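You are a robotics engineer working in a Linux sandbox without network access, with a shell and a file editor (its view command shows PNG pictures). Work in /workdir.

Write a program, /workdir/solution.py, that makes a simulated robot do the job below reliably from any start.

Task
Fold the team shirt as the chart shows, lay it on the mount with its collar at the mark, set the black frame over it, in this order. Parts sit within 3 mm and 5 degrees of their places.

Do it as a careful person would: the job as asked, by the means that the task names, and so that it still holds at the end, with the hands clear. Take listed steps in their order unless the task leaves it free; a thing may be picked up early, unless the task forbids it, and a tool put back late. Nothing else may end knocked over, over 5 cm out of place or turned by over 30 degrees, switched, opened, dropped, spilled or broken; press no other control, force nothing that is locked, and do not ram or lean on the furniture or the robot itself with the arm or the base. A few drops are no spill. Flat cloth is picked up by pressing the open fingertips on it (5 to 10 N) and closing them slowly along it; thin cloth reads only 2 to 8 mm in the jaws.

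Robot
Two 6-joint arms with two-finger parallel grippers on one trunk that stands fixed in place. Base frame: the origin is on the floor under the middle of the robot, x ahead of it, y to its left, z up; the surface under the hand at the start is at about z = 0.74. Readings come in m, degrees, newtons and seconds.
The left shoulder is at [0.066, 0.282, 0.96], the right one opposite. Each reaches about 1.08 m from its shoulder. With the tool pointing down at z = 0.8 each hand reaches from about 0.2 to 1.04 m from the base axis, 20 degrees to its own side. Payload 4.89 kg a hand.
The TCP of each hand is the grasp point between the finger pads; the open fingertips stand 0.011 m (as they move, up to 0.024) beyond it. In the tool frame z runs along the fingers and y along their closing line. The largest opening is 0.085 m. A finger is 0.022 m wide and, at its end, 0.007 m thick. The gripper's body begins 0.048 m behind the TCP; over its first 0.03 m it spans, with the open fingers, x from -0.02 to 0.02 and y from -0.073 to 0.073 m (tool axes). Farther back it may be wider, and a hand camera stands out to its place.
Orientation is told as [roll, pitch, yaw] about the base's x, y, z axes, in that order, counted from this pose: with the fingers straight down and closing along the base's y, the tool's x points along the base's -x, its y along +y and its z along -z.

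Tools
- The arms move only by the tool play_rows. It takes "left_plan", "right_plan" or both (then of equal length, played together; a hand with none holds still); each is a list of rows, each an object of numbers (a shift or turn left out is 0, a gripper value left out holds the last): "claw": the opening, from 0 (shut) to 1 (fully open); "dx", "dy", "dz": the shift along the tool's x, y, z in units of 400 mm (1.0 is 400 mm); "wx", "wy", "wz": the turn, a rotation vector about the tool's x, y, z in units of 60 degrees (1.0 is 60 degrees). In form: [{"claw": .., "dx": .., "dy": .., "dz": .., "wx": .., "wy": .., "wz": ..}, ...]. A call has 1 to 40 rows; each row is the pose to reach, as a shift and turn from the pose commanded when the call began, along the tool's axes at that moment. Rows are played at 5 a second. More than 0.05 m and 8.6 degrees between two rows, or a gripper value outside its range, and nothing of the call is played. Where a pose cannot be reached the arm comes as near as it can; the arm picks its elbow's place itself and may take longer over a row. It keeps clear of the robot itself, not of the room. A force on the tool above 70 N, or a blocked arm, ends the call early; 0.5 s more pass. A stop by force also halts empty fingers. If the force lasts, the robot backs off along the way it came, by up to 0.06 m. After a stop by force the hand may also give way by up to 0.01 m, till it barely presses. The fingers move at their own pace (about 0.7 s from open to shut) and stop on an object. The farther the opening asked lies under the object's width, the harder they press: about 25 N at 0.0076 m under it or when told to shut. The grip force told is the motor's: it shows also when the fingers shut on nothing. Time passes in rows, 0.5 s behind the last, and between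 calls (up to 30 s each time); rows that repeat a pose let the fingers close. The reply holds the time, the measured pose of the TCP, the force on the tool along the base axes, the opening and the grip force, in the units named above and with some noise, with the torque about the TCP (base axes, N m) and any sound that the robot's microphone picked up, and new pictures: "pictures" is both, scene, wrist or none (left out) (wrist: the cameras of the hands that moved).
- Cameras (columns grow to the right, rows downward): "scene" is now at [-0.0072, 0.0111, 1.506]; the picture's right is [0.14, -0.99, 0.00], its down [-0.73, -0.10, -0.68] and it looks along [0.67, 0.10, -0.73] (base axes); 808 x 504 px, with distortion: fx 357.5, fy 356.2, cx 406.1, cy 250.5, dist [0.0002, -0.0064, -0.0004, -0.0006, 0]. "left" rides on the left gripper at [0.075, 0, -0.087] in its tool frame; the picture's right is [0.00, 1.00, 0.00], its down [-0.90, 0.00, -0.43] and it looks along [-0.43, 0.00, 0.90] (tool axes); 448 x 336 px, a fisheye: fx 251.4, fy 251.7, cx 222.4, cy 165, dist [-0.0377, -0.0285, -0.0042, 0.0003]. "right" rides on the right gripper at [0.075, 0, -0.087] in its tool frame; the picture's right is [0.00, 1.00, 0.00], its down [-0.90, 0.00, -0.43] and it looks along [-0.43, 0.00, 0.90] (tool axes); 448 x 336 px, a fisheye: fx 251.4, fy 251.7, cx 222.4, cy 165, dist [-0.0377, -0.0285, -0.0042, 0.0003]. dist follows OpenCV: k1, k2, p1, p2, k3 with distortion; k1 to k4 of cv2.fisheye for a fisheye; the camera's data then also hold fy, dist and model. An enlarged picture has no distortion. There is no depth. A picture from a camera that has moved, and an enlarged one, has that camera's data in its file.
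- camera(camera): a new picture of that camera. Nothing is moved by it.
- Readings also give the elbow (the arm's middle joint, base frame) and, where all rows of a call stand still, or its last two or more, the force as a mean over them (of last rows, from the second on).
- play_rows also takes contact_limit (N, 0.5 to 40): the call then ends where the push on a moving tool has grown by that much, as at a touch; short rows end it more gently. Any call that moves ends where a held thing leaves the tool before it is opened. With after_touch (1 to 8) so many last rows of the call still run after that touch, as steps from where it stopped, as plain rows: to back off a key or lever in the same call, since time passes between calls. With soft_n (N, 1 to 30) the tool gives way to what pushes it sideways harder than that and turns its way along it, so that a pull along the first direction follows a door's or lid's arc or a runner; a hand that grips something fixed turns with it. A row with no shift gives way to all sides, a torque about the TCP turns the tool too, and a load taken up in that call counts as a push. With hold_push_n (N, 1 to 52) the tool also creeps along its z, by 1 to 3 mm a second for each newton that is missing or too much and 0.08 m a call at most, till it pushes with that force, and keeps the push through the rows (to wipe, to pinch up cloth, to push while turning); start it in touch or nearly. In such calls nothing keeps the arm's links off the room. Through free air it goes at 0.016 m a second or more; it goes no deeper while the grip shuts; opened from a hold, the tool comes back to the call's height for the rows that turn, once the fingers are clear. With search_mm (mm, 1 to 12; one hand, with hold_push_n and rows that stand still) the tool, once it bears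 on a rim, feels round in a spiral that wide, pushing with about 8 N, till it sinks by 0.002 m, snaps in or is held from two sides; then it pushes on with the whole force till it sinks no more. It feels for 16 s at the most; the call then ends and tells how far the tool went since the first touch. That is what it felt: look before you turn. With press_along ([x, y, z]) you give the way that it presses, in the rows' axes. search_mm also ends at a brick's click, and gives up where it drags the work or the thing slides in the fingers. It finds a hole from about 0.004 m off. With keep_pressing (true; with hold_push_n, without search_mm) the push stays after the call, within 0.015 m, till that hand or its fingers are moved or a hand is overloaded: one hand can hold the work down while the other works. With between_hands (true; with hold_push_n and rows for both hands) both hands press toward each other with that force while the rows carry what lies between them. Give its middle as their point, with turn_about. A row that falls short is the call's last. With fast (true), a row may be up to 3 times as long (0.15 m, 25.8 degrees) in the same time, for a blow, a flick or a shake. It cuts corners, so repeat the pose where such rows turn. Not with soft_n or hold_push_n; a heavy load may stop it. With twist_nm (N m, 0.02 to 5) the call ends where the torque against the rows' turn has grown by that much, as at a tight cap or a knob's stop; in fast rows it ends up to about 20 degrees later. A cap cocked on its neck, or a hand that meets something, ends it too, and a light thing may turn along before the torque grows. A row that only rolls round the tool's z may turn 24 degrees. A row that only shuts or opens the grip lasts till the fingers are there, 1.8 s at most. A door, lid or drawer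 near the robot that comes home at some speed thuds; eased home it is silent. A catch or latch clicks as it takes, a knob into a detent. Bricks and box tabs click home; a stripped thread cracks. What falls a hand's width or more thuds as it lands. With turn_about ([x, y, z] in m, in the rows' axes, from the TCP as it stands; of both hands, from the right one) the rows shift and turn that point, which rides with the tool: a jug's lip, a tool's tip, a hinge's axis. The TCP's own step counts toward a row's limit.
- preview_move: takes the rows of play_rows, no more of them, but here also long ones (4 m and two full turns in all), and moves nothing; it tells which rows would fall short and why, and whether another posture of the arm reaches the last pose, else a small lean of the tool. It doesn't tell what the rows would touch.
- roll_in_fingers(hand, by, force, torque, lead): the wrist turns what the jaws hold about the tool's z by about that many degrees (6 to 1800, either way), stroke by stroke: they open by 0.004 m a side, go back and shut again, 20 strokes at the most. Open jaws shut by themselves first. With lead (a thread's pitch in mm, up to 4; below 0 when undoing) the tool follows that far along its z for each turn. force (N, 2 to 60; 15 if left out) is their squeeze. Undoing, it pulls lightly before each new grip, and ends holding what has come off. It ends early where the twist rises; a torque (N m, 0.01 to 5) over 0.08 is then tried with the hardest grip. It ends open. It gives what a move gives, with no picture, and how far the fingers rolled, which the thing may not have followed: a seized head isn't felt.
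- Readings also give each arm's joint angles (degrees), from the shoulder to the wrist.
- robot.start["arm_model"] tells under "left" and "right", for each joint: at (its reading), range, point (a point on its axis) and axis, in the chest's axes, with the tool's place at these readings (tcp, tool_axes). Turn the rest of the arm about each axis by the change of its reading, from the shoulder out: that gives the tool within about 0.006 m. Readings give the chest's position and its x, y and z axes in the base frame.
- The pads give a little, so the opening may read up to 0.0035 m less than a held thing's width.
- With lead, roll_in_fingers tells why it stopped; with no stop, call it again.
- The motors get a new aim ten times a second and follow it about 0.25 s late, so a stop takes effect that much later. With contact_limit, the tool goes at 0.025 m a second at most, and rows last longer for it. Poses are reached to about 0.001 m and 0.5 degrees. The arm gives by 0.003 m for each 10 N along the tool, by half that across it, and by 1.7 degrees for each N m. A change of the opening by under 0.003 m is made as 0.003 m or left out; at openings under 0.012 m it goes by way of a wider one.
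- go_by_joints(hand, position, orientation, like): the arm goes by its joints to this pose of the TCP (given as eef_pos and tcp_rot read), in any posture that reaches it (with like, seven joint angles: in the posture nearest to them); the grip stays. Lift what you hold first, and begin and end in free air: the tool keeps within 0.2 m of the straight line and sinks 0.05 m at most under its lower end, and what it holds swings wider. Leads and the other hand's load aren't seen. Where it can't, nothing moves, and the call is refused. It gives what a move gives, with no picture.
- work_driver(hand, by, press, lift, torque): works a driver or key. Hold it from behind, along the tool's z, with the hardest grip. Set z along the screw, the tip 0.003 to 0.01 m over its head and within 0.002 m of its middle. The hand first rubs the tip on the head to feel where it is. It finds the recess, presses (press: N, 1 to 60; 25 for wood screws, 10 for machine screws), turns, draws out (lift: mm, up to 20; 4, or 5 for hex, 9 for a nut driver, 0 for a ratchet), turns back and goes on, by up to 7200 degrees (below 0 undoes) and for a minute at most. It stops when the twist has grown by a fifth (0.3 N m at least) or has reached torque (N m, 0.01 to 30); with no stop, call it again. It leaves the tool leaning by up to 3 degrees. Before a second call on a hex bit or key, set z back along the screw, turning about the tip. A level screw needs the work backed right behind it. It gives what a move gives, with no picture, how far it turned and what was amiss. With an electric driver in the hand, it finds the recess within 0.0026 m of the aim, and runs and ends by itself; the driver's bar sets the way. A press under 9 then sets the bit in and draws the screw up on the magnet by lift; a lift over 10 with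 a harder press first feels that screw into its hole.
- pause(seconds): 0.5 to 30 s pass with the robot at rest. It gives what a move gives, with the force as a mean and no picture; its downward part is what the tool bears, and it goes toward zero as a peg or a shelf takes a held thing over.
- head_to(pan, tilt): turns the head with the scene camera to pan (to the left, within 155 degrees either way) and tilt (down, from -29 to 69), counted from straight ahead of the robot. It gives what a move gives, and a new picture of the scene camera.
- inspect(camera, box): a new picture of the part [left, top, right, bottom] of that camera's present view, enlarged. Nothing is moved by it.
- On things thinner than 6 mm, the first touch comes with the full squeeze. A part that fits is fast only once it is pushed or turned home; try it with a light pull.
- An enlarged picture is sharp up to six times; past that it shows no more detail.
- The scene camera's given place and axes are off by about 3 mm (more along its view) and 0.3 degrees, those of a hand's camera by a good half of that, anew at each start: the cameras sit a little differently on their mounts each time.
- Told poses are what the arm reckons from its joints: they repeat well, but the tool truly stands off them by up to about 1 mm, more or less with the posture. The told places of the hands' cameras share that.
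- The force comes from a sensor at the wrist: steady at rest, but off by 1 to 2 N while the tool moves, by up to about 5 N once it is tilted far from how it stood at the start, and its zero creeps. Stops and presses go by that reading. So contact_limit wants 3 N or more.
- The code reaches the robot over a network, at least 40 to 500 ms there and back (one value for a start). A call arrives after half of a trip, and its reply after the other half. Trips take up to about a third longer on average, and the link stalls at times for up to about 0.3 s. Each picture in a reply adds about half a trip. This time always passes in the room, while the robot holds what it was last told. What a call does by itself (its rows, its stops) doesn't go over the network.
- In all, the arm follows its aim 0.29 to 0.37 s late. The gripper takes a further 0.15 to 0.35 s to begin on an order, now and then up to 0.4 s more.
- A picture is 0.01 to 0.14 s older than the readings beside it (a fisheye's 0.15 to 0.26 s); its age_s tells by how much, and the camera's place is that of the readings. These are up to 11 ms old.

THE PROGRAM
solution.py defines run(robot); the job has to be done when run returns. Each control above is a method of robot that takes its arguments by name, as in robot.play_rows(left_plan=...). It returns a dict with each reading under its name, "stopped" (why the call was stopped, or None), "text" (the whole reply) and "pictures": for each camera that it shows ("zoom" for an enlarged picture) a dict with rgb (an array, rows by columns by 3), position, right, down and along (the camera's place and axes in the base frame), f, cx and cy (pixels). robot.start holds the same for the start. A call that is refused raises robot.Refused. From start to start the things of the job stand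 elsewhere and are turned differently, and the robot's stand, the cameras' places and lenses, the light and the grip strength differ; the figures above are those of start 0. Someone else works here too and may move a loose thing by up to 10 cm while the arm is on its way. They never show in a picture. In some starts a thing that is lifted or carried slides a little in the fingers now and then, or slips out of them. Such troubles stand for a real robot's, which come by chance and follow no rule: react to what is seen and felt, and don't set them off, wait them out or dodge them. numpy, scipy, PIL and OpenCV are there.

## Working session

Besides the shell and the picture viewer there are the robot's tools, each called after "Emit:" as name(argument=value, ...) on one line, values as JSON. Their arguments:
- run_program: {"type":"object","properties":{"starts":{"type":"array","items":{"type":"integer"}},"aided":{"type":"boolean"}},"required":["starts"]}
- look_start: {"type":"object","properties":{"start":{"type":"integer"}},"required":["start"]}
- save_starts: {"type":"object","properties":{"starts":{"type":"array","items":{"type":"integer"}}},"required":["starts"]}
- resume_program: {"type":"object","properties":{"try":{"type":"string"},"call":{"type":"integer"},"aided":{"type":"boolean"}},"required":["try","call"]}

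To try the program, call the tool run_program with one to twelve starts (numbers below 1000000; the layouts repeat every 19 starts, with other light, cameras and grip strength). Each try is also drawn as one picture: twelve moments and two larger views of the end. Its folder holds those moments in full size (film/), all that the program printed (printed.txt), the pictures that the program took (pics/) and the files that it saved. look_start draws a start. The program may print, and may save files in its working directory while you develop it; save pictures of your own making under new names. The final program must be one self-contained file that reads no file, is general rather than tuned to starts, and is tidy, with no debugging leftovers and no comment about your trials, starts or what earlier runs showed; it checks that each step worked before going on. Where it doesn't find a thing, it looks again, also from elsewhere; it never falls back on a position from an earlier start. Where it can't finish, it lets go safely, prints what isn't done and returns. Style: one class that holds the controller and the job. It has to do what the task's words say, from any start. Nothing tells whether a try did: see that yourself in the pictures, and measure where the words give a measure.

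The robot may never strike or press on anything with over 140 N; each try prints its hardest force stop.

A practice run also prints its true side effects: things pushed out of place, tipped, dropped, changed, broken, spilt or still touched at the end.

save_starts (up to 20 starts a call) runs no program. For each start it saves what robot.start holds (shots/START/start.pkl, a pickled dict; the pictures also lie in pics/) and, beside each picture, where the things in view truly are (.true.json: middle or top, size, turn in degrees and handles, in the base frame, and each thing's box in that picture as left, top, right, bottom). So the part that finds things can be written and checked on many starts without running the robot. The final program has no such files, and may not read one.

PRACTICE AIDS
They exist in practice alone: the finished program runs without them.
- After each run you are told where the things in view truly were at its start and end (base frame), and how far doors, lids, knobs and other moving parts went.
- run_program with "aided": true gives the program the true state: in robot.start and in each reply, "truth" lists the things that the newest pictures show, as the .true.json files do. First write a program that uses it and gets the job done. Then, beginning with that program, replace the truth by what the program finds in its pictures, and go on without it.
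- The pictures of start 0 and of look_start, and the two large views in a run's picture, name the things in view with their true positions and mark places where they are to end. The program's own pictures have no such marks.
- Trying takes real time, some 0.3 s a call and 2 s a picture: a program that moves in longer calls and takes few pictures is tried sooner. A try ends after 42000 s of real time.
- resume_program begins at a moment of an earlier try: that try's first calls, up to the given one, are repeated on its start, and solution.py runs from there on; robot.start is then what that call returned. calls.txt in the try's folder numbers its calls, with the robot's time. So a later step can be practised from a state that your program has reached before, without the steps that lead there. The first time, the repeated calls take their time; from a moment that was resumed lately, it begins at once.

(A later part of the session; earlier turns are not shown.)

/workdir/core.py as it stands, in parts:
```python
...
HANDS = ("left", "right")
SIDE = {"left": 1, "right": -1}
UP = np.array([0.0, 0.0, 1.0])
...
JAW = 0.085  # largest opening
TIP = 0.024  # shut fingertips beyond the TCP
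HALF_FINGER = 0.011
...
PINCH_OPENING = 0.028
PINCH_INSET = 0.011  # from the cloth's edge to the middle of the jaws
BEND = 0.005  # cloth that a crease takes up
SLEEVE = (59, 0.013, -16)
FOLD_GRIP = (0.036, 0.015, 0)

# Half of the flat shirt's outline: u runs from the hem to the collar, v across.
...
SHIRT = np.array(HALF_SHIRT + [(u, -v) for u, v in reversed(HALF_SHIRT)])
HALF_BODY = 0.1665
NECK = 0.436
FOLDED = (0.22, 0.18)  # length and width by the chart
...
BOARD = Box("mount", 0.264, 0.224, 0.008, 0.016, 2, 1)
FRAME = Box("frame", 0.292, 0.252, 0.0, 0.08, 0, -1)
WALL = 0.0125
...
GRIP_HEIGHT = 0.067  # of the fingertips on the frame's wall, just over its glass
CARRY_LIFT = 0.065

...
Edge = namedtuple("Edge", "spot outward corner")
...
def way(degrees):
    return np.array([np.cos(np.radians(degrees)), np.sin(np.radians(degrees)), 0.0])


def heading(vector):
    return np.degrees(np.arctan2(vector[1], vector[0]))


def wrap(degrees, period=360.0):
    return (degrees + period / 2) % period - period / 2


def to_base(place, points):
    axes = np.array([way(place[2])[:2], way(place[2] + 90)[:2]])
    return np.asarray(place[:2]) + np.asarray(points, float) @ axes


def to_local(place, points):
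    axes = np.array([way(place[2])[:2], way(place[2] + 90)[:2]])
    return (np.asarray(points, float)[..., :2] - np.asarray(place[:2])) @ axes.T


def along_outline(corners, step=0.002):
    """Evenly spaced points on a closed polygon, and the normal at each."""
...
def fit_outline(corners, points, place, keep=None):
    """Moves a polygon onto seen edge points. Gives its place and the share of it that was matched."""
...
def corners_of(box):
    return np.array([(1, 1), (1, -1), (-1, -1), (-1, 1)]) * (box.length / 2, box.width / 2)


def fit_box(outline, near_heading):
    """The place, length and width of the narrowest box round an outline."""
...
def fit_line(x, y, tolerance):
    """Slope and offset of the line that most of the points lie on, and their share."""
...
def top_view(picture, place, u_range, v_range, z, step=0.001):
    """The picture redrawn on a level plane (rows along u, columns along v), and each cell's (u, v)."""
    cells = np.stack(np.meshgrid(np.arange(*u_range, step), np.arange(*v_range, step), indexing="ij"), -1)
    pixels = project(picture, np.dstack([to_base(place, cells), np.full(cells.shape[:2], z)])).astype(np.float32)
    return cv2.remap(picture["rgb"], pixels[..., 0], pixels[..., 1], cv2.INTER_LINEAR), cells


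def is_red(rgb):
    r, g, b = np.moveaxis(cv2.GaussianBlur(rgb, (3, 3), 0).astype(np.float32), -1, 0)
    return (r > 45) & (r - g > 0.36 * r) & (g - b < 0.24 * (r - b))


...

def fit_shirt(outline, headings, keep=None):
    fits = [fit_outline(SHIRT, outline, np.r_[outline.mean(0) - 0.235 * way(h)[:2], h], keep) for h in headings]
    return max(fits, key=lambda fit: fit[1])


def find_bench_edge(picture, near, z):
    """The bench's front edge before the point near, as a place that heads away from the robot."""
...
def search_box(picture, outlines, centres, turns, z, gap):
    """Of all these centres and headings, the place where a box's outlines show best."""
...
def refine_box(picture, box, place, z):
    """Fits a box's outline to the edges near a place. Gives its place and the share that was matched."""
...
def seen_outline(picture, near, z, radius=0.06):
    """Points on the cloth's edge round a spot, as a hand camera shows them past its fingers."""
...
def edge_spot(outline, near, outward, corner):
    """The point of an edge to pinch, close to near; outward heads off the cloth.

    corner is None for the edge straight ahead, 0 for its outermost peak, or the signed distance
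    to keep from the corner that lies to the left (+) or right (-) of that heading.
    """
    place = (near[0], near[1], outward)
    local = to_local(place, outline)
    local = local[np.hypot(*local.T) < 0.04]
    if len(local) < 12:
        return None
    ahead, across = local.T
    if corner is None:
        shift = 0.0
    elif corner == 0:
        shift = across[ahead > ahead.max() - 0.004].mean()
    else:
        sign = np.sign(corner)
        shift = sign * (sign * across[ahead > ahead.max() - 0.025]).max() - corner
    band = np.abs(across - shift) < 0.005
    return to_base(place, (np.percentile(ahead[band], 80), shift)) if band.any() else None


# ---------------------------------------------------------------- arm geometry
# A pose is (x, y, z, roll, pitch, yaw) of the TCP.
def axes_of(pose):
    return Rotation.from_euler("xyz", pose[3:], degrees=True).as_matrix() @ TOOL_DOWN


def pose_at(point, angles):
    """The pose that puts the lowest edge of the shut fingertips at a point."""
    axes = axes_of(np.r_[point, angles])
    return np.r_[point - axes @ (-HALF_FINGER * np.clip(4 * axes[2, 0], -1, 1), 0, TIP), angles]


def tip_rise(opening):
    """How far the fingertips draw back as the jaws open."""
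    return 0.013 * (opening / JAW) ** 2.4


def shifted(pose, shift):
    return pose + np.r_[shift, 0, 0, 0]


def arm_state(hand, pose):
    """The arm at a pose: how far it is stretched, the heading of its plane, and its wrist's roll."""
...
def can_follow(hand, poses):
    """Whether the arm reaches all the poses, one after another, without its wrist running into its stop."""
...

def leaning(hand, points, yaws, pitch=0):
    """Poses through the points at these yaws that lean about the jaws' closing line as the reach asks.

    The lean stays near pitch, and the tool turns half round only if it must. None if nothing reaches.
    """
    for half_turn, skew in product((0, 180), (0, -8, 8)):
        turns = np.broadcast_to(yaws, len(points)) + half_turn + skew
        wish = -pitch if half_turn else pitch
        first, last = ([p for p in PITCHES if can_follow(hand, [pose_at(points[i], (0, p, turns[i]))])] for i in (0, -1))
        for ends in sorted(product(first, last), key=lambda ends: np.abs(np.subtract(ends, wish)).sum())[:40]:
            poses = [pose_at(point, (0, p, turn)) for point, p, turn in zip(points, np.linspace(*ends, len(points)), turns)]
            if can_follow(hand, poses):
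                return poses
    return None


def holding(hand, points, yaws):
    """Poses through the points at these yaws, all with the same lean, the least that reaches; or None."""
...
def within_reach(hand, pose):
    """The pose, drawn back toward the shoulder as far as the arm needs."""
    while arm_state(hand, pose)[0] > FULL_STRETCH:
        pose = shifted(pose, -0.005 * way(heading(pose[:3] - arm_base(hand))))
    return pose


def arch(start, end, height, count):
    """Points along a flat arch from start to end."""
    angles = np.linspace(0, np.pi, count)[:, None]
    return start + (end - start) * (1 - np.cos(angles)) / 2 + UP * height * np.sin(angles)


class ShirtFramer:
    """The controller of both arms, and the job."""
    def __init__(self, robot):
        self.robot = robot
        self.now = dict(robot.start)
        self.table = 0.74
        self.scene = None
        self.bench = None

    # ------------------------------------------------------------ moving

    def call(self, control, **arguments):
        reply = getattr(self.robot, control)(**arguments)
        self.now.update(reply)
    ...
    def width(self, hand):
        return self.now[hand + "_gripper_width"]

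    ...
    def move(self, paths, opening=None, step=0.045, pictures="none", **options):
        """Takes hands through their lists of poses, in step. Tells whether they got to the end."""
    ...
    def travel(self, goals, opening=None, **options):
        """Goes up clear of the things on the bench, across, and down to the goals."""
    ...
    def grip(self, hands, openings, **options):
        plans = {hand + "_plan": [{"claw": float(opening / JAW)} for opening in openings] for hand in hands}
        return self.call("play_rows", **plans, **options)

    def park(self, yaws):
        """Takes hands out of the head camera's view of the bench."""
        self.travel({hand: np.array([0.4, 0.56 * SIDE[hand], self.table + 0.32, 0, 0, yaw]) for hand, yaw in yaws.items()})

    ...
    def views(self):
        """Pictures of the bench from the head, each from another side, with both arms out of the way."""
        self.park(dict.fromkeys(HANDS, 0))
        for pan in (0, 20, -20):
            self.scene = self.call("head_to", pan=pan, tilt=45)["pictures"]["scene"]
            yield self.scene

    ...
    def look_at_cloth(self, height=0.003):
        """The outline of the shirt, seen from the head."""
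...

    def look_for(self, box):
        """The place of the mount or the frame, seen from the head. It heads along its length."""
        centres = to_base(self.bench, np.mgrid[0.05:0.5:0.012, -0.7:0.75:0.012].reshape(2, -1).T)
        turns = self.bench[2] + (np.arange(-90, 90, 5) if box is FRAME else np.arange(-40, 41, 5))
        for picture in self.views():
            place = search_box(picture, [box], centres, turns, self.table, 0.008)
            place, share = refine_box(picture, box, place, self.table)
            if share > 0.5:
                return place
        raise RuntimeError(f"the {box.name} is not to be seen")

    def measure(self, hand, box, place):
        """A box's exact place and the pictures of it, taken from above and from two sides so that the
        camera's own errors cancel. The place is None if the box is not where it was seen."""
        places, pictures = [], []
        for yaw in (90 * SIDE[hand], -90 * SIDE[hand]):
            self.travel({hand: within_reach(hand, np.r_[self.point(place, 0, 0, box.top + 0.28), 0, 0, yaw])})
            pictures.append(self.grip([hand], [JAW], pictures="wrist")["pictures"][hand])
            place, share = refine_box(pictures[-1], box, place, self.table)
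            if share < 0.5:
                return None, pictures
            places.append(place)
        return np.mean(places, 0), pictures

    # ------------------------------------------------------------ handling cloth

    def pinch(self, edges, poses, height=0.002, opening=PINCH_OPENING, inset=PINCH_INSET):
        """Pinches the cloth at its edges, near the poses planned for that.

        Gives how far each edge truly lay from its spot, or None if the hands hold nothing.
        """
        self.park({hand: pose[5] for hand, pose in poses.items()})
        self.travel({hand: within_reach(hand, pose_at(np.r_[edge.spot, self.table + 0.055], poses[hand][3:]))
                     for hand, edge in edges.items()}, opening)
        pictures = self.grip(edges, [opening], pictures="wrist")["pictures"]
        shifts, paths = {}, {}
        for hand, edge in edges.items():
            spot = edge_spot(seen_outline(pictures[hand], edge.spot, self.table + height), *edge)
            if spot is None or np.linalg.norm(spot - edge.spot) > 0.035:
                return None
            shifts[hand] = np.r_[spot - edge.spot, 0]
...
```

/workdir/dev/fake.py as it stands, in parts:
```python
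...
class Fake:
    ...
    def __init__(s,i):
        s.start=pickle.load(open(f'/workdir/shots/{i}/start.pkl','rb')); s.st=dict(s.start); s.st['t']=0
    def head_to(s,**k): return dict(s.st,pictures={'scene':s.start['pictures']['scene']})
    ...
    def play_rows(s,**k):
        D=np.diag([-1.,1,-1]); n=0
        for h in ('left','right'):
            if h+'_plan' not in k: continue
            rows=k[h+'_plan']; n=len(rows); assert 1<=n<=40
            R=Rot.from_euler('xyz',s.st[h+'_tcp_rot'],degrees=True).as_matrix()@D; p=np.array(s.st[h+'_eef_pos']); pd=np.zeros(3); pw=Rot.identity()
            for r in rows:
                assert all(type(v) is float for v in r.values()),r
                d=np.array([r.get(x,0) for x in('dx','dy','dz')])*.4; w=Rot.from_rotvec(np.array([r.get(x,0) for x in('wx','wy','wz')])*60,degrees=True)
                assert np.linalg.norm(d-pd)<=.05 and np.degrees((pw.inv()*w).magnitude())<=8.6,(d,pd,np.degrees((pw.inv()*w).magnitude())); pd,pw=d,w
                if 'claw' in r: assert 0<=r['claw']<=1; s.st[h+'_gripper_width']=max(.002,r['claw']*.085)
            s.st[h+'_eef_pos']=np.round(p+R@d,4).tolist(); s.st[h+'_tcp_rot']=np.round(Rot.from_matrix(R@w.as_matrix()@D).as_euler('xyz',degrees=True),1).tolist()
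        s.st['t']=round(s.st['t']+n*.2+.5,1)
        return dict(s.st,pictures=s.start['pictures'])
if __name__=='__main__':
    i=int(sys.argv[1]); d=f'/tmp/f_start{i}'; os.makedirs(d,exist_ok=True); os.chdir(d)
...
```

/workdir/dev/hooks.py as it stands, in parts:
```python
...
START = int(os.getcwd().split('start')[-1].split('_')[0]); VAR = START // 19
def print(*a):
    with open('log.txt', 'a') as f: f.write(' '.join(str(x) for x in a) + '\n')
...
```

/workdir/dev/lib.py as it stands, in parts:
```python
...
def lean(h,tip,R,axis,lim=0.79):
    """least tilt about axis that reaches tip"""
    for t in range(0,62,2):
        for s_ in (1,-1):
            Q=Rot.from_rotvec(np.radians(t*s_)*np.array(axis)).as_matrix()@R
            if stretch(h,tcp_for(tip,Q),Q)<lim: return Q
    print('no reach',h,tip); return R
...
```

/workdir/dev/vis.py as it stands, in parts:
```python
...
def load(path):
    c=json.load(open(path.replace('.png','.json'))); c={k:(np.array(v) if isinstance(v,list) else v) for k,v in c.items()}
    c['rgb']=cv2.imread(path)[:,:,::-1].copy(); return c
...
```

```bash
cd /workdir && python3 - <<'E'
s=open('core.py').read()
s=s.replace('''SLEEVE = (59, 0.013, -16)
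FOLD_GRIP = (0.036, 0.015, 0)
''','''HEM_CREASE = 0.207  # from the hem; the pinch itself draws some more cloth over the crease
HEM_MARGIN = 0.015  # from the strip's side to the middle of the jaws

# The fold's way over the mount: how far past its middle, how high over it, and how far the fingers point ahead.
LAY = [(0.16, 0.27, 65), (0.16, 0.27, 65), (0.16, 0.215, 65), (0.10, 0.17, 58), (0.0, 0.10, 45),
       (-0.06, 0.05, 35), (-0.09, 0.016, 30)]
LAY_SWEEP = 0.0
''')
s=s.replace('CARRY_LIFT = 0.065','CARRY_LIFT = 0.072')
s=s.replace('''def fit_shirt(outline, headings, keep=None):
    fits = [fit_outline(SHIRT, outline, np.r_[outline.mean(0) - 0.235 * way(h)[:2], h], keep) for h in headings]
    return max(fits, key=lambda fit: fit[1])
''','''def fit_shirt(outline, headings, last=None):
    """The place of the shirt's body, whatever its sleeves do, and the share of it that was matched."""
    def body(points):
        return (points[:, 0] < 0.22) | (np.abs(points[:, 1]) < 0.14)

    guesses = [np.r_[outline.mean(0) - 0.235 * way(turn)[:2], turn] for turn in headings] + [last] * (last is not None)
    return max((fit_outline(SHIRT, outline, guess, body) for guess in guesses), key=lambda fit: fit[1])


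def shows_print(picture, neck, z):
    """Whether the chest's print shows below the neck, a place that heads away from the hem."""
    return np.mean(~is_red(top_view(picture, neck, (-0.17, -0.07), (-0.04, 0.04), z)[0])) > 0.08
''')
s=s.replace('''def tip_rise(opening):''','''def hinged(yaw, tilt, pitch):
    """The angles of a leaning tool that is tilted about the level line across its jaws."""
    return Rotation.from_euler("ZXY", (yaw, tilt, pitch), degrees=True).as_euler("xyz", degrees=True)


def tip_rise(opening):''')
s=s.replace('''        self.bench = None

''','''        self.bench = None
        self.shirt = None
        self.mount = None
        self.mount_home = None

''',1)
a=s.index('    def look_for(self, box):')
s=s[:a]+'''    def look_for(self, box):
        """The place of the mount or the frame, seen from the head. It heads along its length."""
        centres = to_base(self.bench, np.mgrid[0.05:0.5:0.012, -0.7:0.75:0.012].reshape(2, -1).T)
        turns = self.bench[2] + (np.arange(-90, 90, 5) if box is FRAME else np.arange(-40, 41, 5))
        for picture in self.views():
            place = search_box(picture, [box], centres, turns, self.table, 0.008)
            place, share = refine_box(picture, box, place, self.table)
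            if share > 0.4:
                return place
        raise RuntimeError(f"the {box.name} is not to be seen")

    def overhead(self, spot, height):
        """Two pictures from above a spot, from opposite sides so that the camera's own errors cancel."""
        hand, other = HANDS if spot[1] > 0.2 else HANDS[::-1]
        self.park({other: 0})
        pictures = []
        for yaw in sorted((-90, 90), key=lambda yaw: abs(yaw - self.pose(hand)[5])):
            self.travel({hand: within_reach(hand, np.r_[spot[:2], self.table + height + 0.28, 0, 0, yaw])}, JAW)
            pictures.append(self.grip([hand], [JAW], pictures="wrist")["pictures"][hand])
        return pictures

    def locate(self, box, last=None):
        """A box's exact place. The search begins where it last lay, if that is known."""
        for guess in (last, None):
            guess = self.look_for(box) if guess is None else guess
            places, shares = zip(*(refine_box(picture, box, guess, self.table) for picture in self.overhead(guess, box.top)))
            if min(shares) > 0.55 and np.linalg.norm((places[0] - places[1])[:2]) < 0.02:
                return np.mean(places, 0)
        raise RuntimeError(f"the {box.name} is not where the head sees it")

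    def survey(self, height):
        """The exact outline of the partly or wholly folded shirt."""
        middle = self.look_at_cloth(height).mean(0)
        outlines = [seen_outline(picture, middle, self.table + height, 0.3) for picture in self.overhead(middle, height)]
        if min(map(len, outlines)) < 300:
            raise RuntimeError("the shirt is not where the head sees it")
        middle = np.mean([outline.mean(0) for outline in outlines], 0)
        return np.vstack([outline - outline.mean(0) + middle for outline in outlines])

    # ------------------------------------------------------------ handling cloth

    def pinch(self, edges, poses, height=0.002, opening=PINCH_OPENING, inset=PINCH_INSET):
        """Pinches the cloth at its edges, near the poses planned for that.

        Gives how far each edge truly lay from its spot, or nothing if a hand got no hold.
        """
        yaws = {hand: pose[5] for hand, pose in poses.items()}
        self.park(yaws)
        try:
            self.travel({hand: within_reach(hand, pose_at(np.r_[edge.spot, self.table + 0.055], poses[hand][3:]))
                         for hand, edge in edges.items()}, opening)
            pictures = self.grip(edges, [opening], pictures="wrist")["pictures"]
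            shifts, paths = {}, {}
            for hand, edge in edges.items():
                spot = edge_spot(seen_outline(pictures[hand], edge.spot, self.table + height), *edge)
                shifts[hand] = np.r_[spot - edge.spot, 0]
                middle = np.r_[spot, self.table + height] - inset * way(edge.outward)
                paths[hand] = [pose_at(middle + UP * lift, poses[hand][3:]) for lift in (0.03, 0.006)]
            if self.move(paths):
                self.press_and_shut(list(edges), opening)
                if self.holds(edges):
                    return shifts
            self.let_go(edges)
        except RuntimeError as trouble:
            print(f"No hold on the cloth: {trouble}.")
        self.park(yaws)
        return {}

    def press_and_shut(self, hands, opening):
        """Presses the open fingertips down and shuts them; together, if the hands lean alike."""
        down = {hand: axes_of(self.pose(hand)).T @ -UP for hand in hands}
        alike = np.linalg.norm(down[hands[0]] - down[hands[-1]]) < 0.16
        for group in [hands] if alike else [[hand] for hand in hands]:
            self.grip(group, [opening] * 5 + [0], hold_push_n=7, press_along=np.mean([down[hand] for hand in group], 0).tolist())

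    def holds(self, hands):
        return all(0.0008 < self.width(hand) < 0.02 for hand in hands)

    def let_go(self, hands, sweep=0 * UP, opening=PINCH_OPENING):
        """Opens the fingers, and strokes the pinched ends flat on the way out."""
        self.grip(hands, [opening])
        self.move({hand: [within_reach(hand, shifted(self.pose(hand), sweep + lift * UP)) for lift in (0, 0.04)]
                   for hand in hands}, step=0.02)

    def set_down(self):
        """Lowers whatever the hands still hold onto the bench, and lets go of it."""
        hands = [hand for hand in HANDS if self.holds([hand])]
        if not hands:
            return
        poses = {hand: self.pose(hand) for hand in hands}
        if min(to_local(self.bench, pose)[0] for pose in poses.values()) < -0.02:
            self.move({hand: [within_reach(hand, shifted(pose, 0.4 * way(self.bench[2])))] for hand, pose in poses.items()})
        drop = min(self.pose(hand)[2] for hand in hands) - self.table - TIP - 0.01
        self.move({hand: [shifted(self.pose(hand), -max(drop, 0) * UP)] for hand in hands}, contact_limit=6)
        self.let_go(hands, opening=0.045)

    def fold_course(self, hand, edge, crease, heights, camera, count=9):
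        """The poses that carry an edge over a crease, a place that heads toward it; None if out of reach.

        heights are those of the edge, the arch and the landing. The hand's camera goes toward camera.
        """
        u, v = to_local(crease, edge.spot - PINCH_INSET * way(edge.outward)[:2])
        points = arch(self.point(crease, u, v, heights[0]), self.point(crease, BEND - u, v, heights[2]), heights[1], count)
        turns = -2 * wrap(edge.outward - crease[2]) * np.linspace(0, 1, count)
        return leaning(hand, points, camera + 180 + wrap(edge.outward + 90 - camera, 180) + turns)

    def take(self, edges, courses, **options):
        """Pinches edges at the start of their courses. Gives the courses moved to where the edges lay."""
        shifts = self.pinch(edges, {hand: courses[hand][0] for hand in edges}, **options)
        return {hand: [within_reach(hand, shifted(pose, shift)) for pose in courses[hand][1:]] for hand, shift in shifts.items()}

    def carry(self, paths, **options):
        if not (paths and self.move(paths, 0.0, **options) and self.holds(paths)):
            raise RuntimeError("the hands have no hold")

    def slide(self, spots, place, goal, height):
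        """Presses open fingertips on spots (u, v, turn) of the cloth, and draws it from its place to a goal."""
        paths = {hand: holding(hand, [self.point(at, u, v, height - tip_rise(0.08)) for at in (place, goal)],
                               [at[2] + turn for at in (place, goal)]) for hand, (u, v, turn) in spots.items()}
        if not all(paths.values()):
            raise RuntimeError("the cloth lies out of reach")
        self.travel({hand: shifted(path[0], 0.02 * UP) for hand, path in paths.items()}, 0.08)
        for hand, path in paths.items():
            self.move({hand: [shifted(path[0], -0.012 * UP)]}, step=0.01, contact_limit=3)
        self.move({hand: [self.pose(hand), self.pose(hand) + path[1] - path[0]] for hand, path in paths.items()},
                  step=0.012, hold_push_n=4)
        self.move({hand: [within_reach(hand, shifted(self.pose(hand), 0.06 * UP))] for hand in spots})

    # ------------------------------------------------------------ handling the mount and the frame

    def push_mount(self, across):
        """Pushes the mount to the left by its base, with both open fingertips."""
        flank = -FRAME.width / 2 - HALF_FINGER
        course = [(-0.01, 0.03), (-0.01, 0.0025), (across, 0.0025), (across - 0.01, 0.03)]
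        poses = [pose_at(self.point(self.mount, 0, flank + v, height - tip_rise(0.08)), (0, 0, self.mount[2] + 90))
                 for v, height in course]
        self.travel({"right": poses[0]}, 0.08)
        if self.move({"right": poses[1:2]}, step=0.01, contact_limit=5) and self.move({"right": poses[2:]}, step=0.015):
            self.mount = np.r_[to_base(self.mount, (0, across)), self.mount[2]]

    def clasp(self, poses):
        """Shuts hands on the frame's walls at these poses, or higher where the frame stands higher."""
        self.travel({hand: within_reach(hand, shifted(pose, 0.045 * UP)) for hand, pose in poses.items()}, 0.045)
        for hand, pose in poses.items():
            if not self.move({hand: [pose]}, step=0.015, contact_limit=5):
                self.move({hand: [shifted(self.pose(hand), 0.004 * UP)]})
        self.grip(poses, [0.0, 0.0])
        if any(abs(self.width(hand) - WALL) > 0.005 for hand in poses):
            self.unclasp(poses)
            raise RuntimeError("the hands missed the frame's walls")

    def unclasp(self, hands):
        self.grip(hands, [0.045, 0.045])
        self.move({hand: [within_reach(hand, shifted(self.pose(hand), 0.05 * UP))] for hand in hands})

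    def drag_frame(self, hand, frame, shifts, rest=0.0):
        """Draws the frame along by the wall that lies ahead, so that it doesn't turn."""
        half = corners_of(FRAME)[0] - WALL / 2
        ahead = to_local((0, 0, frame[2]), shifts[0]) / half
        wall = np.argmax(np.abs(ahead))
        spot = np.clip(ahead / abs(ahead[wall]), -0.7, 0.7)
        spot[wall] = np.sign(ahead[wall])
        points = [self.point(frame, *spot * half, GRIP_HEIGHT + rest) + np.r_[shift, 0] for shift in [(0, 0), *shifts]]
        poses = holding(hand, points, [wrap(frame[2] + 90 * (1 - wall), 180)] * len(points))
        if poses is None:
            raise RuntimeError("the frame stands out of reach")
        self.clasp({hand: poses[0]})
        self.move({hand: poses[1:]}, step=0.02)
        self.unclasp([hand])

    def frame_courses(self, stations):
        """The poses of both hands on opposite walls of the frame as it passes the stations
        (x, y, heading, lift), with the grips that need the least lean. None if out of reach."""
        end, flank = corners_of(FRAME)[0] - WALL / 2
        choices = []
        for u, v, turn in ((-end, 0.06, 90), (-end, 0.085, 90), (-0.105, flank, 0), (-0.05, flank, 0)):
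            courses = {hand: holding(hand, [self.point(at, side * u, side * v, GRIP_HEIGHT + at[3]) for at in stations],
                                     [at[2] + turn for at in stations]) for hand, side in SIDE.items()}
            if all(courses.values()):
                choices.append(courses)
        return min(choices, key=lambda courses: sum(course[0][4] ** 2 for course in courses.values()), default=None)

    def plan_carry(self, frame, goal, rest):
        """Both hands' courses that lift the frame, carry it to a goal and set it down at the height rest."""
        frame = np.r_[frame[:2], goal[2] - 60 + wrap(frame[2] - goal[2] + 60, 180)]
        return self.frame_courses([np.r_[frame, 0], *np.linspace(np.r_[frame, CARRY_LIFT], np.r_[goal, CARRY_LIFT], 16),
                                   np.r_[goal, rest + 0.025], np.r_[goal, rest]])

    def carry_frame(self, courses):
        """Carries the frame along its courses. If it lands high, it is circled about till it sinks."""
        if courses is None:
            raise RuntimeError("the frame's way is out of reach")
        self.clasp({hand: course[0] for hand, course in courses.items()})
        self.carry({hand: course[1:-1] for hand, course in courses.items()}, step=0.03)
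        for radius in (0.003, 0.005, None):
            self.move({hand: [np.r_[self.pose(hand)[:2], course[-1][2] - 0.001, course[-1][3:]]] for hand, course in courses.items()},
                      step=0.002, contact_limit=4)
            high = np.mean([self.pose(hand)[2] - course[-1][2] for hand, course in courses.items()])
            if radius is None or not 0.002 < high < 0.011 or not self.holds(HANDS):
                break
            circle = [radius * way(turn) for turn in range(0, 361, 45)] + [0 * UP]
            self.move({hand: [shifted(self.pose(hand), shift - 0.001 * UP) for shift in circle] for hand in HANDS}, step=0.002)
        self.unclasp(HANDS)

    def frame_is_down(self, frame):
        """Feels over two opposite corners whether a wall rides on the mount's board."""
        for side in (1, -1):
            corner = side * (corners_of(FRAME)[0] - WALL / 2)
            poses = holding("right", [self.point(frame, *corner, BOARD.foot + FRAME.top + gap) for gap in (0.025, 0.003)], (0, 0))
            self.travel({"right": poses[0]}, 0.0)
            if not self.move({"right": poses[1:] * 2}, step=0.004, contact_limit=3):
                return False
        return True

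    # ------------------------------------------------------------ the job
    # Each step looks first. It gives True if it finds its work done; else it acts, and is called again.

    def find_room(self):
        """Sets the bench's origin on its edge, before the free room between the mount and the frame."""
        middle = self.look_at_cloth().mean(0)
        edges = (find_bench_edge(picture, middle, self.table) for picture in self.views())
        self.bench = next((edge for edge in edges if edge is not None), None)
        if self.bench is None:
            raise RuntimeError("the bench's edge is not to be seen")
        right = to_local(self.bench, to_base(self.look_for(BOARD), corners_of(FRAME)))[:, 1].max() + 0.28
        left = to_local(self.bench, to_base(self.look_for(FRAME), corners_of(FRAME)))[:, 1].min() - 0.31
        wish = -to_base(self.bench, (0.4, 0))[1]
        self.bench[:2] = to_base(self.bench, (0, np.clip(wish, right, max(left, right))))
        return True

    def find_shirt(self, turns):
        """Finds the spread shirt, its collar turned about so from the bench's heading. Gives its outline."""
        outline = self.look_at_cloth()
        self.shirt, share = fit_shirt(outline, self.bench[2] + np.array(turns), self.shirt)
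        if share < 0.2:
            raise RuntimeError("the shirt lies crumpled")
        return outline

    def turn_face_down(self):
        """Lifts the shirt by its hem and draws it back over the bench's edge, collar last."""
        self.find_shirt((0, 180))
        if not shows_print(self.scene, np.r_[to_base(self.shirt, (NECK, 0)), self.shirt[2]], self.table):
            return True
        edges = {hand: Edge(to_base(self.shirt, (0, side * (HALF_BODY - 0.013))), self.shirt[2] + 180, -side * 0.013)
                 for hand, side in SIDE.items()}
        shifts = self.pinch(edges, {hand: np.r_[0, 0, 0, 0, 0, self.shirt[2] - side * 90] for hand, side in SIDE.items()})
        if not shifts:
            raise RuntimeError("the hands got no hold on the hem")
        half = np.linalg.norm((self.pose("left") - self.pose("right"))[:2]) / 2 + 0.002
        end = 0.425 - np.clip(self.bench[0] - 0.49, 0, 0.06)
        course = [(-0.10, 0.42), (-0.08, 0.16), (0.08, 0.06), (0.25, 0.045), (end - 0.015, 0.025), (end, 0.009)]
        paths = {}
        for hand, side in SIDE.items():
            paths[hand] = [shifted(self.pose(hand), 0.04 * UP)]
            for u, height in course:
                point = self.point(self.bench, u, side * half, height) + np.mean(list(shifts.values()), 0)
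                leans = sorted(product(side * np.arange(8 if u > 0.3 else 0, 49, 4), range(-16, 17, 8)), key=np.linalg.norm)
                poses = [pose_at(point, (*lean, self.bench[2] - side * 90)) for lean in leans]
                paths[hand].append(next((pose for pose in poses if can_follow(hand, [pose])), within_reach(hand, poses[-1])))
        self.shirt = None
        self.carry(paths)
        self.let_go(HANDS, 0.02 * way(self.bench[2]))
        return False

    def spread_sleeves(self):
        """Strokes the sleeves outward, and once more from farther in where one stays folded."""
        for groups, start, low in (([HANDS], 0.11, 0.009), ([[hand] for hand in HANDS], 0.045, 0.006)):
            across = to_local(self.shirt, self.find_shirt([180]))[:, 1]
            stroke = [(0.335, start, 0.04), (0.335, start, low), (0.32, 0.19, 0.01), (0.305, 0.245, 0.026), (0.305, 0.245, 0.11)]
            for hands in groups:
                if all((-SIDE[hand] * across).max() > 0.225 for hand in hands):
                    continue
                paths = {hand: leaning(hand, [self.point(self.shirt, u, -SIDE[hand] * v, height - tip_rise(0.04))
                                              for u, v, height in stroke], self.shirt[2] + SIDE[hand] * 90) for hand in hands}
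                self.travel({hand: path[0] for hand, path in paths.items()}, 0.04)
                self.move({hand: path[1:] for hand, path in paths.items()}, step=0.025)
                self.park(dict.fromkeys(hands, 0))
        return True

    def fold_side(self, side, outline, crease):
        """Folds in what lies beyond a crease. One hand first lifts the sleeve out of the other arm's way to the hem."""
        out, along = (to_local(crease, outline) * (1, -side)).T
        edges = {}
        for part, half, bias, aim in (("sleeve", along < 0, -0.2, (crease[2] + side * 13, 0)),
                                      ("hem", along > 0.1, 1.0, (crease[2], -side * 0.013))):
            if np.any(half & (out > 0.03)):
                edges[part] = Edge(edge_spot(outline, outline[half][np.argmax((out + bias * along)[half])], *aim), *aim)
        if not edges:
            return True
        shapes = {"sleeve": ((0.002, 0.06, 0.015 if side > 0 else 0.024), self.bench[2] + 180, 13),
                  "hem": ((0.002, 0.045, 0.014), self.bench[2] + 180, 8)}
        for far, near in (HANDS[::side], HANDS[::-side]):
            hands = {"sleeve": near, "hem": far}
            courses = {hands[part]: self.fold_course(hands[part], edge, crease, *shapes[part]) for part, edge in edges.items()}
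            if all(courses.values()):
                break
        else:
            raise RuntimeError("the cloth lies out of reach")
        paths = {}
        if "sleeve" in edges:
            paths = self.take({near: edges["sleeve"]}, courses)
            self.carry({hand: path[:5] for hand, path in paths.items()})
            del paths[near][:5]
        if "hem" in edges:
            paths.update(self.take({far: edges["hem"]}, courses) or self.take({far: edges["hem"]}, courses))
        self.carry(paths)
        self.let_go(paths, -0.02 * way(crease[2]))
        return False

    def fold_left_side(self):
        outline = self.find_shirt([180])
        return self.fold_side(1, outline, np.r_[to_base(self.shirt, (0.22, -FOLDED[1] / 2)), self.shirt[2] - 90])

    def fold_right_side(self):
        """The second crease runs parallel to the first, at the chart's width."""
        outline = self.look_at_cloth()
        if fit_box(outline, self.bench[2])[1][1] < FOLDED[1] + 0.03:
            return True
        shirt, _ = fit_shirt(outline, [self.shirt[2]], self.shirt)
        local = to_local(shirt, outline)
        folded = local[(local[:, 1] < local[:, 1].min() + 0.04) & (np.abs(local[:, 0] - 0.21) < 0.17)]
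        slope, offset, _ = fit_line(folded[:, 0] - 0.22, folded[:, 1], 0.004)
        crease = np.r_[to_base(shirt, (0.22, offset + FOLDED[1])), shirt[2] + 90 + np.degrees(np.arctan(slope))]
        return self.fold_side(-1, outline, crease)

    def plan_hem_fold(self, outline, strip, slants):
        """The hem's corners and the courses that take them to the collar; None if out of reach."""
        local = to_local(strip, outline)
        for slant in slants:
            edges = {}
            for hand, side in SIDE.items():
                aim = (strip[2] + side * slant, side * HEM_MARGIN if slant < 30 else 0)
                edges[hand] = Edge(edge_spot(outline, outline[np.argmax(local[:, 0] + side * local[:, 1])], *aim), *aim)
            crease = np.r_[np.mean([edge.spot for edge in edges.values()], 0) - HEM_CREASE * way(strip[2])[:2], strip[2]]
            courses = {hand: self.fold_course(hand, edges[hand], crease, (0.004, 0.11, 0.022), strip[2] + side * 90)
                       for hand, side in SIDE.items()}
            if all(course and course[0][4] <= 0 for course in courses.values()):
                return edges, courses
        return None

    def fold_hem(self):
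        """Folds the hem up to the collar. A strip that lies too far aside is first drawn toward the middle."""
        outline = self.survey(0.008)
        strip, size = fit_box(outline, self.bench[2])
        if size[0] < FOLDED[0] + 0.05:
            return True
        if size[0] < 0.36:
            raise RuntimeError("the hem lies folded half way")
        across = np.clip(-to_base(strip, (0.22, 0))[1], -0.14, 0.14)
        plan = self.plan_hem_fold(outline, strip, (0, 15) if abs(across) > 0.04 else (0, 15, 30, 45))
        if plan is None:
            far, near = HANDS if across < 0 else HANDS[::-1]
            self.slide({far: (0.12, 0, 0), near: (-0.1, 0, 0)}, strip, np.r_[to_base(strip, (0, across)), strip[2]], 0.01)
        else:
            self.carry(self.take(*plan, height=0.006))
            self.let_go(HANDS, -0.02 * way(strip[2]))
        return False

    def plan_lay(self, hand, mount, v, pitches):
        """The lean and the poses with which a hand lays the shirt on the field; None if out of reach."""
        for pitch in pitches:
            poses = [pose_at(self.point(mount, u, v, BOARD.top + height), hinged(mount[2] - SIDE[hand] * 90, SIDE[hand] * tilt, pitch))
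                     for u, height, tilt in LAY]
            if can_follow(hand, poses):
                return pitch, poses
        return None

    def way_into_reach(self, room):
        """How far the mount has to go to the left for both hands to work over it."""
        for across in np.arange(0, max(room, 0.001), 0.01):
            mount = np.r_[to_base(self.mount, (0.005, across)), self.mount[2]]
            if self.plan_lay("left", mount, 0.06, [-28]) and self.frame_courses([np.r_[mount, CARRY_LIFT]]):
                return min(across + 0.03, room) if across else 0.0
        raise RuntimeError("there is no room to bring the mount within reach")

    def turn_onto_mount(self):
        """Lifts the folded shirt by its fold and lays it on the field, collar end first, which turns it over."""
        self.mount = self.locate(BOARD, self.mount)
        outline = self.survey(0.012)
        packet, size = fit_box(outline, self.bench[2])
        if np.linalg.norm((packet - self.mount)[:2]) < 0.12:
            return True
        across = self.way_into_reach(to_local(self.mount, outline)[:, 1].min() - FRAME.width / 2 - 0.015)
        if across:
            self.mount_home = self.mount if self.mount_home is None else self.mount_home
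            self.push_mount(across)
            return False
        edges, pitches = {}, {}
        for hand, side in SIDE.items():
            spot = edge_spot(outline, to_base(packet, (size[0] / 2, side * 0.066)), packet[2], None)
            edges[hand] = Edge(spot, packet[2], None)
            pitches[hand] = (self.plan_lay(hand, self.mount, side * 0.06, range(0, -33, -4)) or [0])[0]
        angles = {hand: (0, pitches[hand], packet[2] - side * 90) for hand, side in SIDE.items()}
        shifts = self.pinch(edges, {hand: np.r_[0, 0, 0, angles[hand]] for hand in HANDS}, 0.008, 0.036, 0.015)
        paths = {}
        for hand, shift in shifts.items():
            side, start = SIDE[hand], np.r_[edges[hand].spot + shift[:2], packet[2]]
            paths[hand] = [pose_at(self.point(start, u, 0, height), hinged(angles[hand][2], side * tilt, pitches[hand]))
                           for u, height, tilt in ((-0.025, 0.05, 0), (-0.08, 0.16, 0), (-0.14, 0.28, 10))]
            paths[hand] += self.plan_lay(hand, self.mount, side * 0.068, [pitches[hand]])[1]
        self.carry(paths, step=0.035)
        self.let_go(HANDS, -LAY_SWEEP * way(self.mount[2]), 0.05)
        return False

    def square_on_field(self):
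        """Draws the folded shirt to the middle of the field if it lies off it."""
        self.mount = self.locate(BOARD, self.mount)
        packet, size = fit_box(self.survey(BOARD.top + 0.012), self.mount[2])
        print("PACKET", to_local(self.mount, packet), packet[2] - self.mount[2], size)
        return True

    def set_frame(self):
        """Draws the frame up beside the mount, and from there lifts it over the shirt with both hands."""
        frame = self.locate(FRAME)
        apart = np.linalg.norm((frame - self.mount)[:2])
        if apart < 0.01 and self.frame_is_down(frame):
            return True
        across = max(0.02 - to_base(self.bench, (0.19, 0))[1], to_local(self.bench, self.mount)[1] + 0.37)
        beside = np.r_[to_base(self.bench, (0.19, across)), self.mount[2]]
        if apart < 0.28:
            self.carry_frame(self.plan_carry(frame, beside, 0.0))
        elif np.linalg.norm((beside - frame)[:2]) > 0.06:
            self.drag_frame("left", frame, [(beside - frame)[:2]])
        else:
            self.mount = self.locate(BOARD, self.mount)
            self.carry_frame(self.plan_carry(frame, self.mount, BOARD.foot) or self.plan_carry(frame, beside, 0.0))
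        return False

    def put_mount_back(self):
        """Draws the framed mount back to where it was found, and eases the frame off the board's edge."""
        if self.mount_home is None:
            return True
        frame = self.locate(FRAME)
        shift = (self.mount_home - frame)[:2]
        distance = np.linalg.norm(shift)
        if distance < 0.008:
            return self.frame_is_down(frame)
        self.drag_frame("right", frame, [shift * (1 + 0.003 / distance)] * 3 + [shift], BOARD.foot)
        return False

    def attempt(self, step, tries):
        """Repeats a step till it finds its work done. Gives what stands in the way, or None."""
        trouble = "it still doesn't look right"
        for _ in range(tries):
            try:
                if step():
                    return None
            except (RuntimeError, self.robot.Refused) as error:
                trouble = error
                print(f"Trying again: {error}.")
                self.set_down()
        return trouble

    def work(self):
        steps = [("find room to work", self.find_room, 3),
                 ("spread the shirt face down", self.turn_face_down, 5),
                 ("spread its sleeves", self.spread_sleeves, 2),
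                 ("fold the left side in", self.fold_left_side, 5),
                 ("fold the right side in", self.fold_right_side, 5),
                 ("fold the hem up", self.fold_hem, 6),
                 ("turn the shirt over onto the mount", self.turn_onto_mount, 6),
                 ("square it on the field", self.square_on_field, 4),
                 ("set the frame over it", self.set_frame, 10),
                 ("leave the mount in its place", self.put_mount_back, 4)]
        for done, (_, step, tries) in enumerate(steps):
            trouble = self.attempt(step, tries)
            if trouble is not None:
                print(f"Stopped because {trouble}. Not done: {'; '.join(name for name, _, _ in steps[done:])}.")
                break
        self.park(dict.fromkeys(HANDS, 0))


def run(robot):
    ShirtFramer(robot).work()
'''
s=s.replace('''    local = local[np.hypot(*local.T) < 0.04]
    if len(local) < 12:
        return None
''','''    local = local[np.hypot(*local.T) < 0.045]
    if len(local) < 12:
        raise RuntimeError("the cloth's edge is not where it was seen")
''')
s=s.replace('''    band = np.abs(across - shift) < 0.005
    return to_base(place, (np.percentile(ahead[band], 80), shift)) if band.any() else None
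''','''    band = np.abs(across - shift) < 0.005
    if not band.any() or np.hypot(np.percentile(ahead[band], 80), shift) > 0.038:
        raise RuntimeError("the cloth's edge is not where it was seen")
    return to_base(place, (np.percentile(ahead[band], 80), shift))
''')
s=s.replace('''def leaning(hand, points, yaws, pitch=0):''','''def leaning(hand, points, yaws):''').replace('''    The lean stays near pitch, and the tool''','''    The lean stays small, and the tool''').replace('''        wish = -pitch if half_turn else pitch
''','').replace('np.abs(np.subtract(ends, wish)).sum()','np.abs(ends).sum()')
open('core.py','w').write(s)
E
grep -n "to_local(self.shirt, self.find_shirt" core.py
```

```text
775:            across = to_local(self.shirt, self.find_shirt([180]))[:, 1]
```

```bash
cd /workdir && python3 - <<'E'
s=open('core.py').read()
s=s.replace('''            across = to_local(self.shirt, self.find_shirt([180]))[:, 1]
''','''            outline = self.find_shirt([180])
            across = to_local(self.shirt, outline)[:, 1]
''')
open('core.py','w').write(s)
f=open('dev/fake.py').read()
f=f[:f.index("if __name__")]
f=f.replace("""; pd,pw=d,w
""","""; pd,pw=d,w
                pose=np.r_[p+R@d,Rot.from_matrix(R@w.as_matrix()@D).as_euler('xyz',degrees=True)]; a=S.arm_state(h,pose)
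                if a[0]>.815 or abs(a[2])>175 or abs(a[2]-s.roll.get(h,a[2]))>90: note(f'REACH {h} {pose.round(2)} {np.round(a,3)}')
                s.roll[h]=a[2]
""").replace("s.st['t']=0","s.st['t']=0; s.roll={}").replace("max(.002,","max(.01,")
f+='''import core as S
NOTES=[]
def note(x):
    import traceback
    if len(NOTES)<4: NOTES.append(x+' in '+'<'.join(t.name for t in traceback.extract_stack()[-7:-4]))
class J(S.ShirtFramer):
    stage=0; off=0
    def setup(j,i):
        e,sh,F,M=pickle.load(open('/workdir/dev/lay.pkl','rb'))[i]; j.P={S.BOARD:M+(0,0,90),S.FRAME:F+(0,0,90)}; j.log=[]
    def look_at_cloth(j,*a):
        o=super().look_at_cloth(*a)
        if not j.stage: return o
        sh=np.r_[S.to_base(j.bench,(.455-np.clip(j.bench[0]-.49,0,.06),j.off)),j.bench[2]+180]; P=S.SHIRT.copy()
        if j.stage==2: P[:,1]=np.maximum(P[:,1],-.09)
        if j.stage>=3: P=np.array([(0,.09),(.44,.09),(.44,-.09),(0,-.09)])
        if j.stage>=4: P[:,0]=np.maximum(P[:,0],.22)
        if j.stage>=5: P[:,0]-=.33; sh=j.P[S.BOARD]
        P=P[np.linalg.norm(P-np.roll(P,1,0),axis=1)>1e-4]
        return S.along_outline(S.to_base(sh,P),.001)[0]
    def survey(j,h): o=j.look_at_cloth(); j.overhead(o.mean(0),h); return o
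    def look_for(j,b): return j.P[b].copy()
    def locate(j,b,last=None): j.overhead(j.P[b],b.top); return j.P[b].copy()
    def let_go(j,*a,**k): j.stage+=1; j.log.append(str([int(j.pose(h)[4]) for h in S.HANDS])); super().let_go(*a,**k)
    def slide(j,s,p,g,h): super().slide(s,p,g,h); j.off+=S.to_local(p,g)[1]; j.log.append(f'slide{j.off:.2f}')
    def push_mount(j,a): super().push_mount(a); j.P[S.BOARD]=j.mount.copy(); j.log.append(f'push{a:.2f}')
    def drag_frame(j,h,f,s,rest=0):
        super().drag_frame(h,f,s,rest); j.P[S.FRAME][:2]+=s[-1]; j.log.append('drag')
    def plan_carry(j,f,g,r): j.goal=g; return super().plan_carry(f,g,r)
    def carry_frame(j,c): super().carry_frame(c); j.P[S.FRAME]=j.goal.copy(); j.log.append('carry'+str([int(x[0][4]) for x in c.values()]))
if __name__=='__main__':
    es=S.edge_spot
    S.seen_outline=lambda p,near,z,**k: None
    S.edge_spot=lambda o,near,*a: np.array(near) if o is None else es(o,near,*a)
    sp=S.shows_print
    for i in map(int,sys.argv[1:]) if sys.argv[1:] else range(19):
        j=J(Fake(i)); j.setup(i); S.shows_print=lambda *a: sp(*a) if j.stage==0 else j.stage>=5
        S.print=lambda *a: None if a[0]=='PACKET' else j.log.append(str(a)); NOTES.clear()
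        j.work(); print(i,j.now['t'],' '.join(j.log).replace(', ',','),*NOTES,sep=' ; ')
'''
open('dev/fake.py','w').write(f)
E
time python3 dev/fake.py 2>&1 | cut -c1-420
```

```text
0 ; 418.7 ; [0,0] [-8,0] [0,-4] [0,0] push0.04 [-13,0] drag carry[0,0] drag
1 ; 422.2 ; [0,0] [-24,0] [0,-4] [0,0] push0.17 [-10,0] drag carry[0,0] drag
2 ; 421.4 ; [0,0] [-24,0] [0,-4] [0,0] push0.15 [-13,0] drag carry[0,0] drag
3 ; 339.9 ; [0,0] [-4,0] [0,0] [0,0] [-17,0] drag carry[0,0]
4 ; 347.4 ; [0,0] [0,0] [0,-28] [0,0] [-17,0] drag carry[0,0]
5 ; 346.6 ; [0,0] [-8,0] [0,-24] [0,0] [-20,0] drag carry[0,0]
6 ; 343.5 ; [0,0] [0,0] [0,-8] [0,0] [-20,0] drag carry[0,0]
7 ; 347.4 ; [0,0] [0,0] [0,-20] [0,0] [-10,0] drag carry[0,0]
8 ; 349.6 ; [0,0] [0,0] [0,-32] [0,0] [-10,0] drag carry[0,0]
9 ; 420.4 ; [0,0] [-16,0] [0,-8] [0,0] push0.05 [-13,0] drag carry[0,0] drag
10 ; 345.8 ; [0,0] [0,0] [0,-16] [0,0] [-20,0] drag carry[0,0]
11 ; 482.4 ; [0,0] [0,0] [-16,0] slide0.14 slide0.23 [0,0] push0.38 [-6,0] drag carry[0,0] drag
12 ; 422.5 ; [0,0] [-20,0] [0,-16] [0,0] push0.18 [-17,0] drag carry[0,0] drag
13 ; 419.5 ; [0,0] [-16,0] [0,0] [0,0] push0.14 [-13,0] drag carry[0,0] drag
14 ; 422.2 ; [0,0] [-4,0] [0,-20] [0,0] push0.09 [-10,0] drag carry[0,0] drag
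15 ; 447.2 ; [0,0] [-4,0] [0,-32] slide-0.13 [0,0] push0.05 [-20,0] drag carry[0,0] drag
16 ; 419.4 ; [0,0] [-16,0] [0,-4] [0,0] push0.08 [-10,0] drag carry[0,0] drag
17 ; 422.4 ; [0,0] [-12,0] [0,-8] [0,0] push0.08 [-10,0] drag carry[0,0] drag
18 ; 424.0 ; [0,0] [-24,0] [0,-4] [0,0] push0.18 [-13,0] drag carry[0,0] drag
real	0m48.244s
user	0m42.983s
sys	0m6.106s
```

```bash
cd /workdir && python3 - <<'E'
s=open('core.py').read()
s=s.replace('''        across = np.clip(-to_base(strip, (0.22, 0))[1], -0.14, 0.14)
''','''        aside = to_local(self.bench, strip)[1]
        across = np.clip(aside - to_base(strip, (0.22, 0))[1], -0.15, 0.15) - aside
''')
open('core.py','w').write(s)
h=open('dev/hooks.py').read()
h+='''
_fit_box = fit_box
def fit_box(o, h):
    r = _fit_box(o, h); print('   FIT', r[0], r[1]); return r
_sp = shows_print
def shows_print(p, n, z):
    print('   PRINT', np.mean(~is_red(top_view(p, n, (-0.17, -0.07), (-0.04, 0.04), z)[0]))); return _sp(p, n, z)
_fs = fit_shirt
def fit_shirt(*a):
    r = _fs(*a); print('   SHIRT', r[0], round(r[1], 2)); return r
'''
open('dev/hooks.py','w').write(h)
E
cat > dev/x4.py <<'E'
def dev(robot):
    global HEM_MARGIN, LAY_SWEEP
    HEM_MARGIN = (.015, .024)[VAR % 2]
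    k = VAR % 3
    LAY_SWEEP = (0, 0, .025)[k]
    if k: LAY[-2:] = [(-.06, .05, 25), (-.09, .011, 12)]
    print('variant', HEM_MARGIN, k)
    j = ShirtFramer(robot)
    if START % 19 in (3, 5, 7):
        pc = j.plan_carry
        j.plan_carry = lambda f, g, r: pc(f, g + (r > 0) * np.array({3: (.004, 0, 0), 5: (0, -.004, 0), 7: (-.0035, .0035, 0)}[START % 19]), r)
    j.work()
E
./mk x4; python3 dev/fake.py 11 15
python3 -c "
for l,v in ((3,12),(5,13),(7,14),(0,15),(1,16),(11,17),(12,12),(15,13),(18,14),(8,15),(13,16),(14,17)): print(l+19*v,end=', ')"
```

```text
11 ; 338.1 ; [0,0] [0,0] [-16,0] slide0.15 [0,0] ('Trying again: there is no room to bring the mount within reach.',) ('Trying again: there is no room to bring the mount within reach.',) ('Trying again: there is no room to bring the mount within reach.',) ('Trying again: there is no room to bring the mount within reach.',) ('Trying again: there is no room to bring the mount within reach.',) ('Trying again: there is no room to bring the mount within reach.',) ('Stopped because there is no room to bring the mount within reach. Not done: turn the shirt over onto the mount; square it on the field; set the frame over it; leave the mount in its place.',)
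15 ; 447.2 ; [0,0] [-4,0] [0,-32] slide-0.13 [0,0] push0.05 [-20,0] drag carry[0,0] drag
231, 252, 273, 285, 305, 334, 240, 262, 284, 293, 317, 337, 
```

```bash
cd /workdir && python3 - <<'E'
s=open('core.py').read()
a=s.index('    def plan_lay('); b=s.index('    def square_on_field')
s=s[:a]+'''    def lay_course(self, hand, mount, most_lean):
        """The poses with which a hand lays the shirt on the field; None if out of reach."""
        side, course = SIDE[hand], []
        for u, height, tilt in LAY:
            point = self.point(mount, u, side * (FOLD_GRIP + 0.002), BOARD.top + height)
            poses = (pose_at(point, hinged(mount[2] - side * 90, side * tilt, -lean)) for lean in range(0, most_lean + 1, 4))
            course.append(next((pose for pose in poses if can_follow(hand, [pose])), None))
        return None if any(pose is None for pose in course) else course

    def way_into_reach(self, room):
        """How far the mount has to go to the left for both hands to work over it with ease."""
        for across in np.arange(0, room, 0.01):
            mount = np.r_[to_base(self.mount, (0, across)), self.mount[2]]
            if self.lay_course("left", mount, 28) and self.frame_courses([np.r_[mount, CARRY_LIFT]]):
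                return min(across + 0.03, room) if across else 0.0
        return room

    def turn_onto_mount(self):
        """Lifts the folded shirt by its fold and lays it on the field, collar end first, which turns it over."""
        self.mount = self.locate(BOARD, self.mount)
        outline = self.survey(0.012)
        packet, size = fit_box(outline, self.bench[2])
        if np.linalg.norm((packet - self.mount)[:2]) < 0.12:
            return True
        across = self.way_into_reach(to_local(self.mount, outline)[:, 1].min() - FRAME.width / 2 - 0.015)
        if across > 0.015:
            self.mount_home = self.mount if self.mount_home is None else self.mount_home
            self.push_mount(across)
            return False
        courses = {hand: self.lay_course(hand, self.mount, 48) for hand in HANDS}
        if not all(courses.values()):
            raise RuntimeError("there is no room to bring the mount within reach")
        edges = {hand: Edge(edge_spot(outline, to_base(packet, (size[0] / 2, side * FOLD_GRIP)), packet[2], None), packet[2], None)
                 for hand, side in SIDE.items()}
        poses = {hand: np.r_[0, 0, 0, 0, 0, packet[2] - side * 90] for hand, side in SIDE.items()}
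        rise = [-back * way(packet[2]) + height * UP for back, height in ((0.01, 0.04), (0.065, 0.15), (0.125, 0.27))]
        self.carry({hand: [shifted(self.pose(hand), shift) for shift in rise] + courses[hand]
                    for hand in self.pinch(edges, poses, 0.008, 0.036, 0.015)}, step=0.035)
        self.let_go(HANDS, -LAY_SWEEP * way(self.mount[2]), 0.05)
        return False

'''+s[b:]
s=s.replace('''
# The fold's way over''','''FOLD_GRIP = 0.066  # from the middle of the fold to each hand

# The fold's way over''')
open('core.py','w').write(s)
E
./mk x4; python3 dev/fake.py 0 1 5 11 12 15 | cut -c1-300
```

```text
0 ; 341.0 ; [0,0] [-8,0] [0,-4] [0,0] [0,0] drag carry[0,0]
1 ; 420.5 ; [0,0] [-24,0] [0,-4] [0,0] push0.15 [0,0] drag carry[0,0] drag
5 ; 344.9 ; [0,0] [-8,0] [0,-24] [0,0] [0,0] drag carry[0,0]
11 ; 343.4 ; [0,0] [0,0] [-16,0] slide0.15 [0,0] push0.33 ('Trying again: there is no room to bring the mount within reach.',) ('Trying again: there is no room to bring the mount within reach.',) ('Trying again: there is no room to bring the mount within reach.',) ('Trying again: there is no room to
12 ; 420.8 ; [0,0] [-20,0] [0,-16] [0,0] push0.18 [0,0] drag carry[0,0] drag
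15 ; 445.7 ; [0,0] [-4,0] [0,-32] slide-0.13 [0,0] push0.05 [0,0] drag carry[0,0] drag
```

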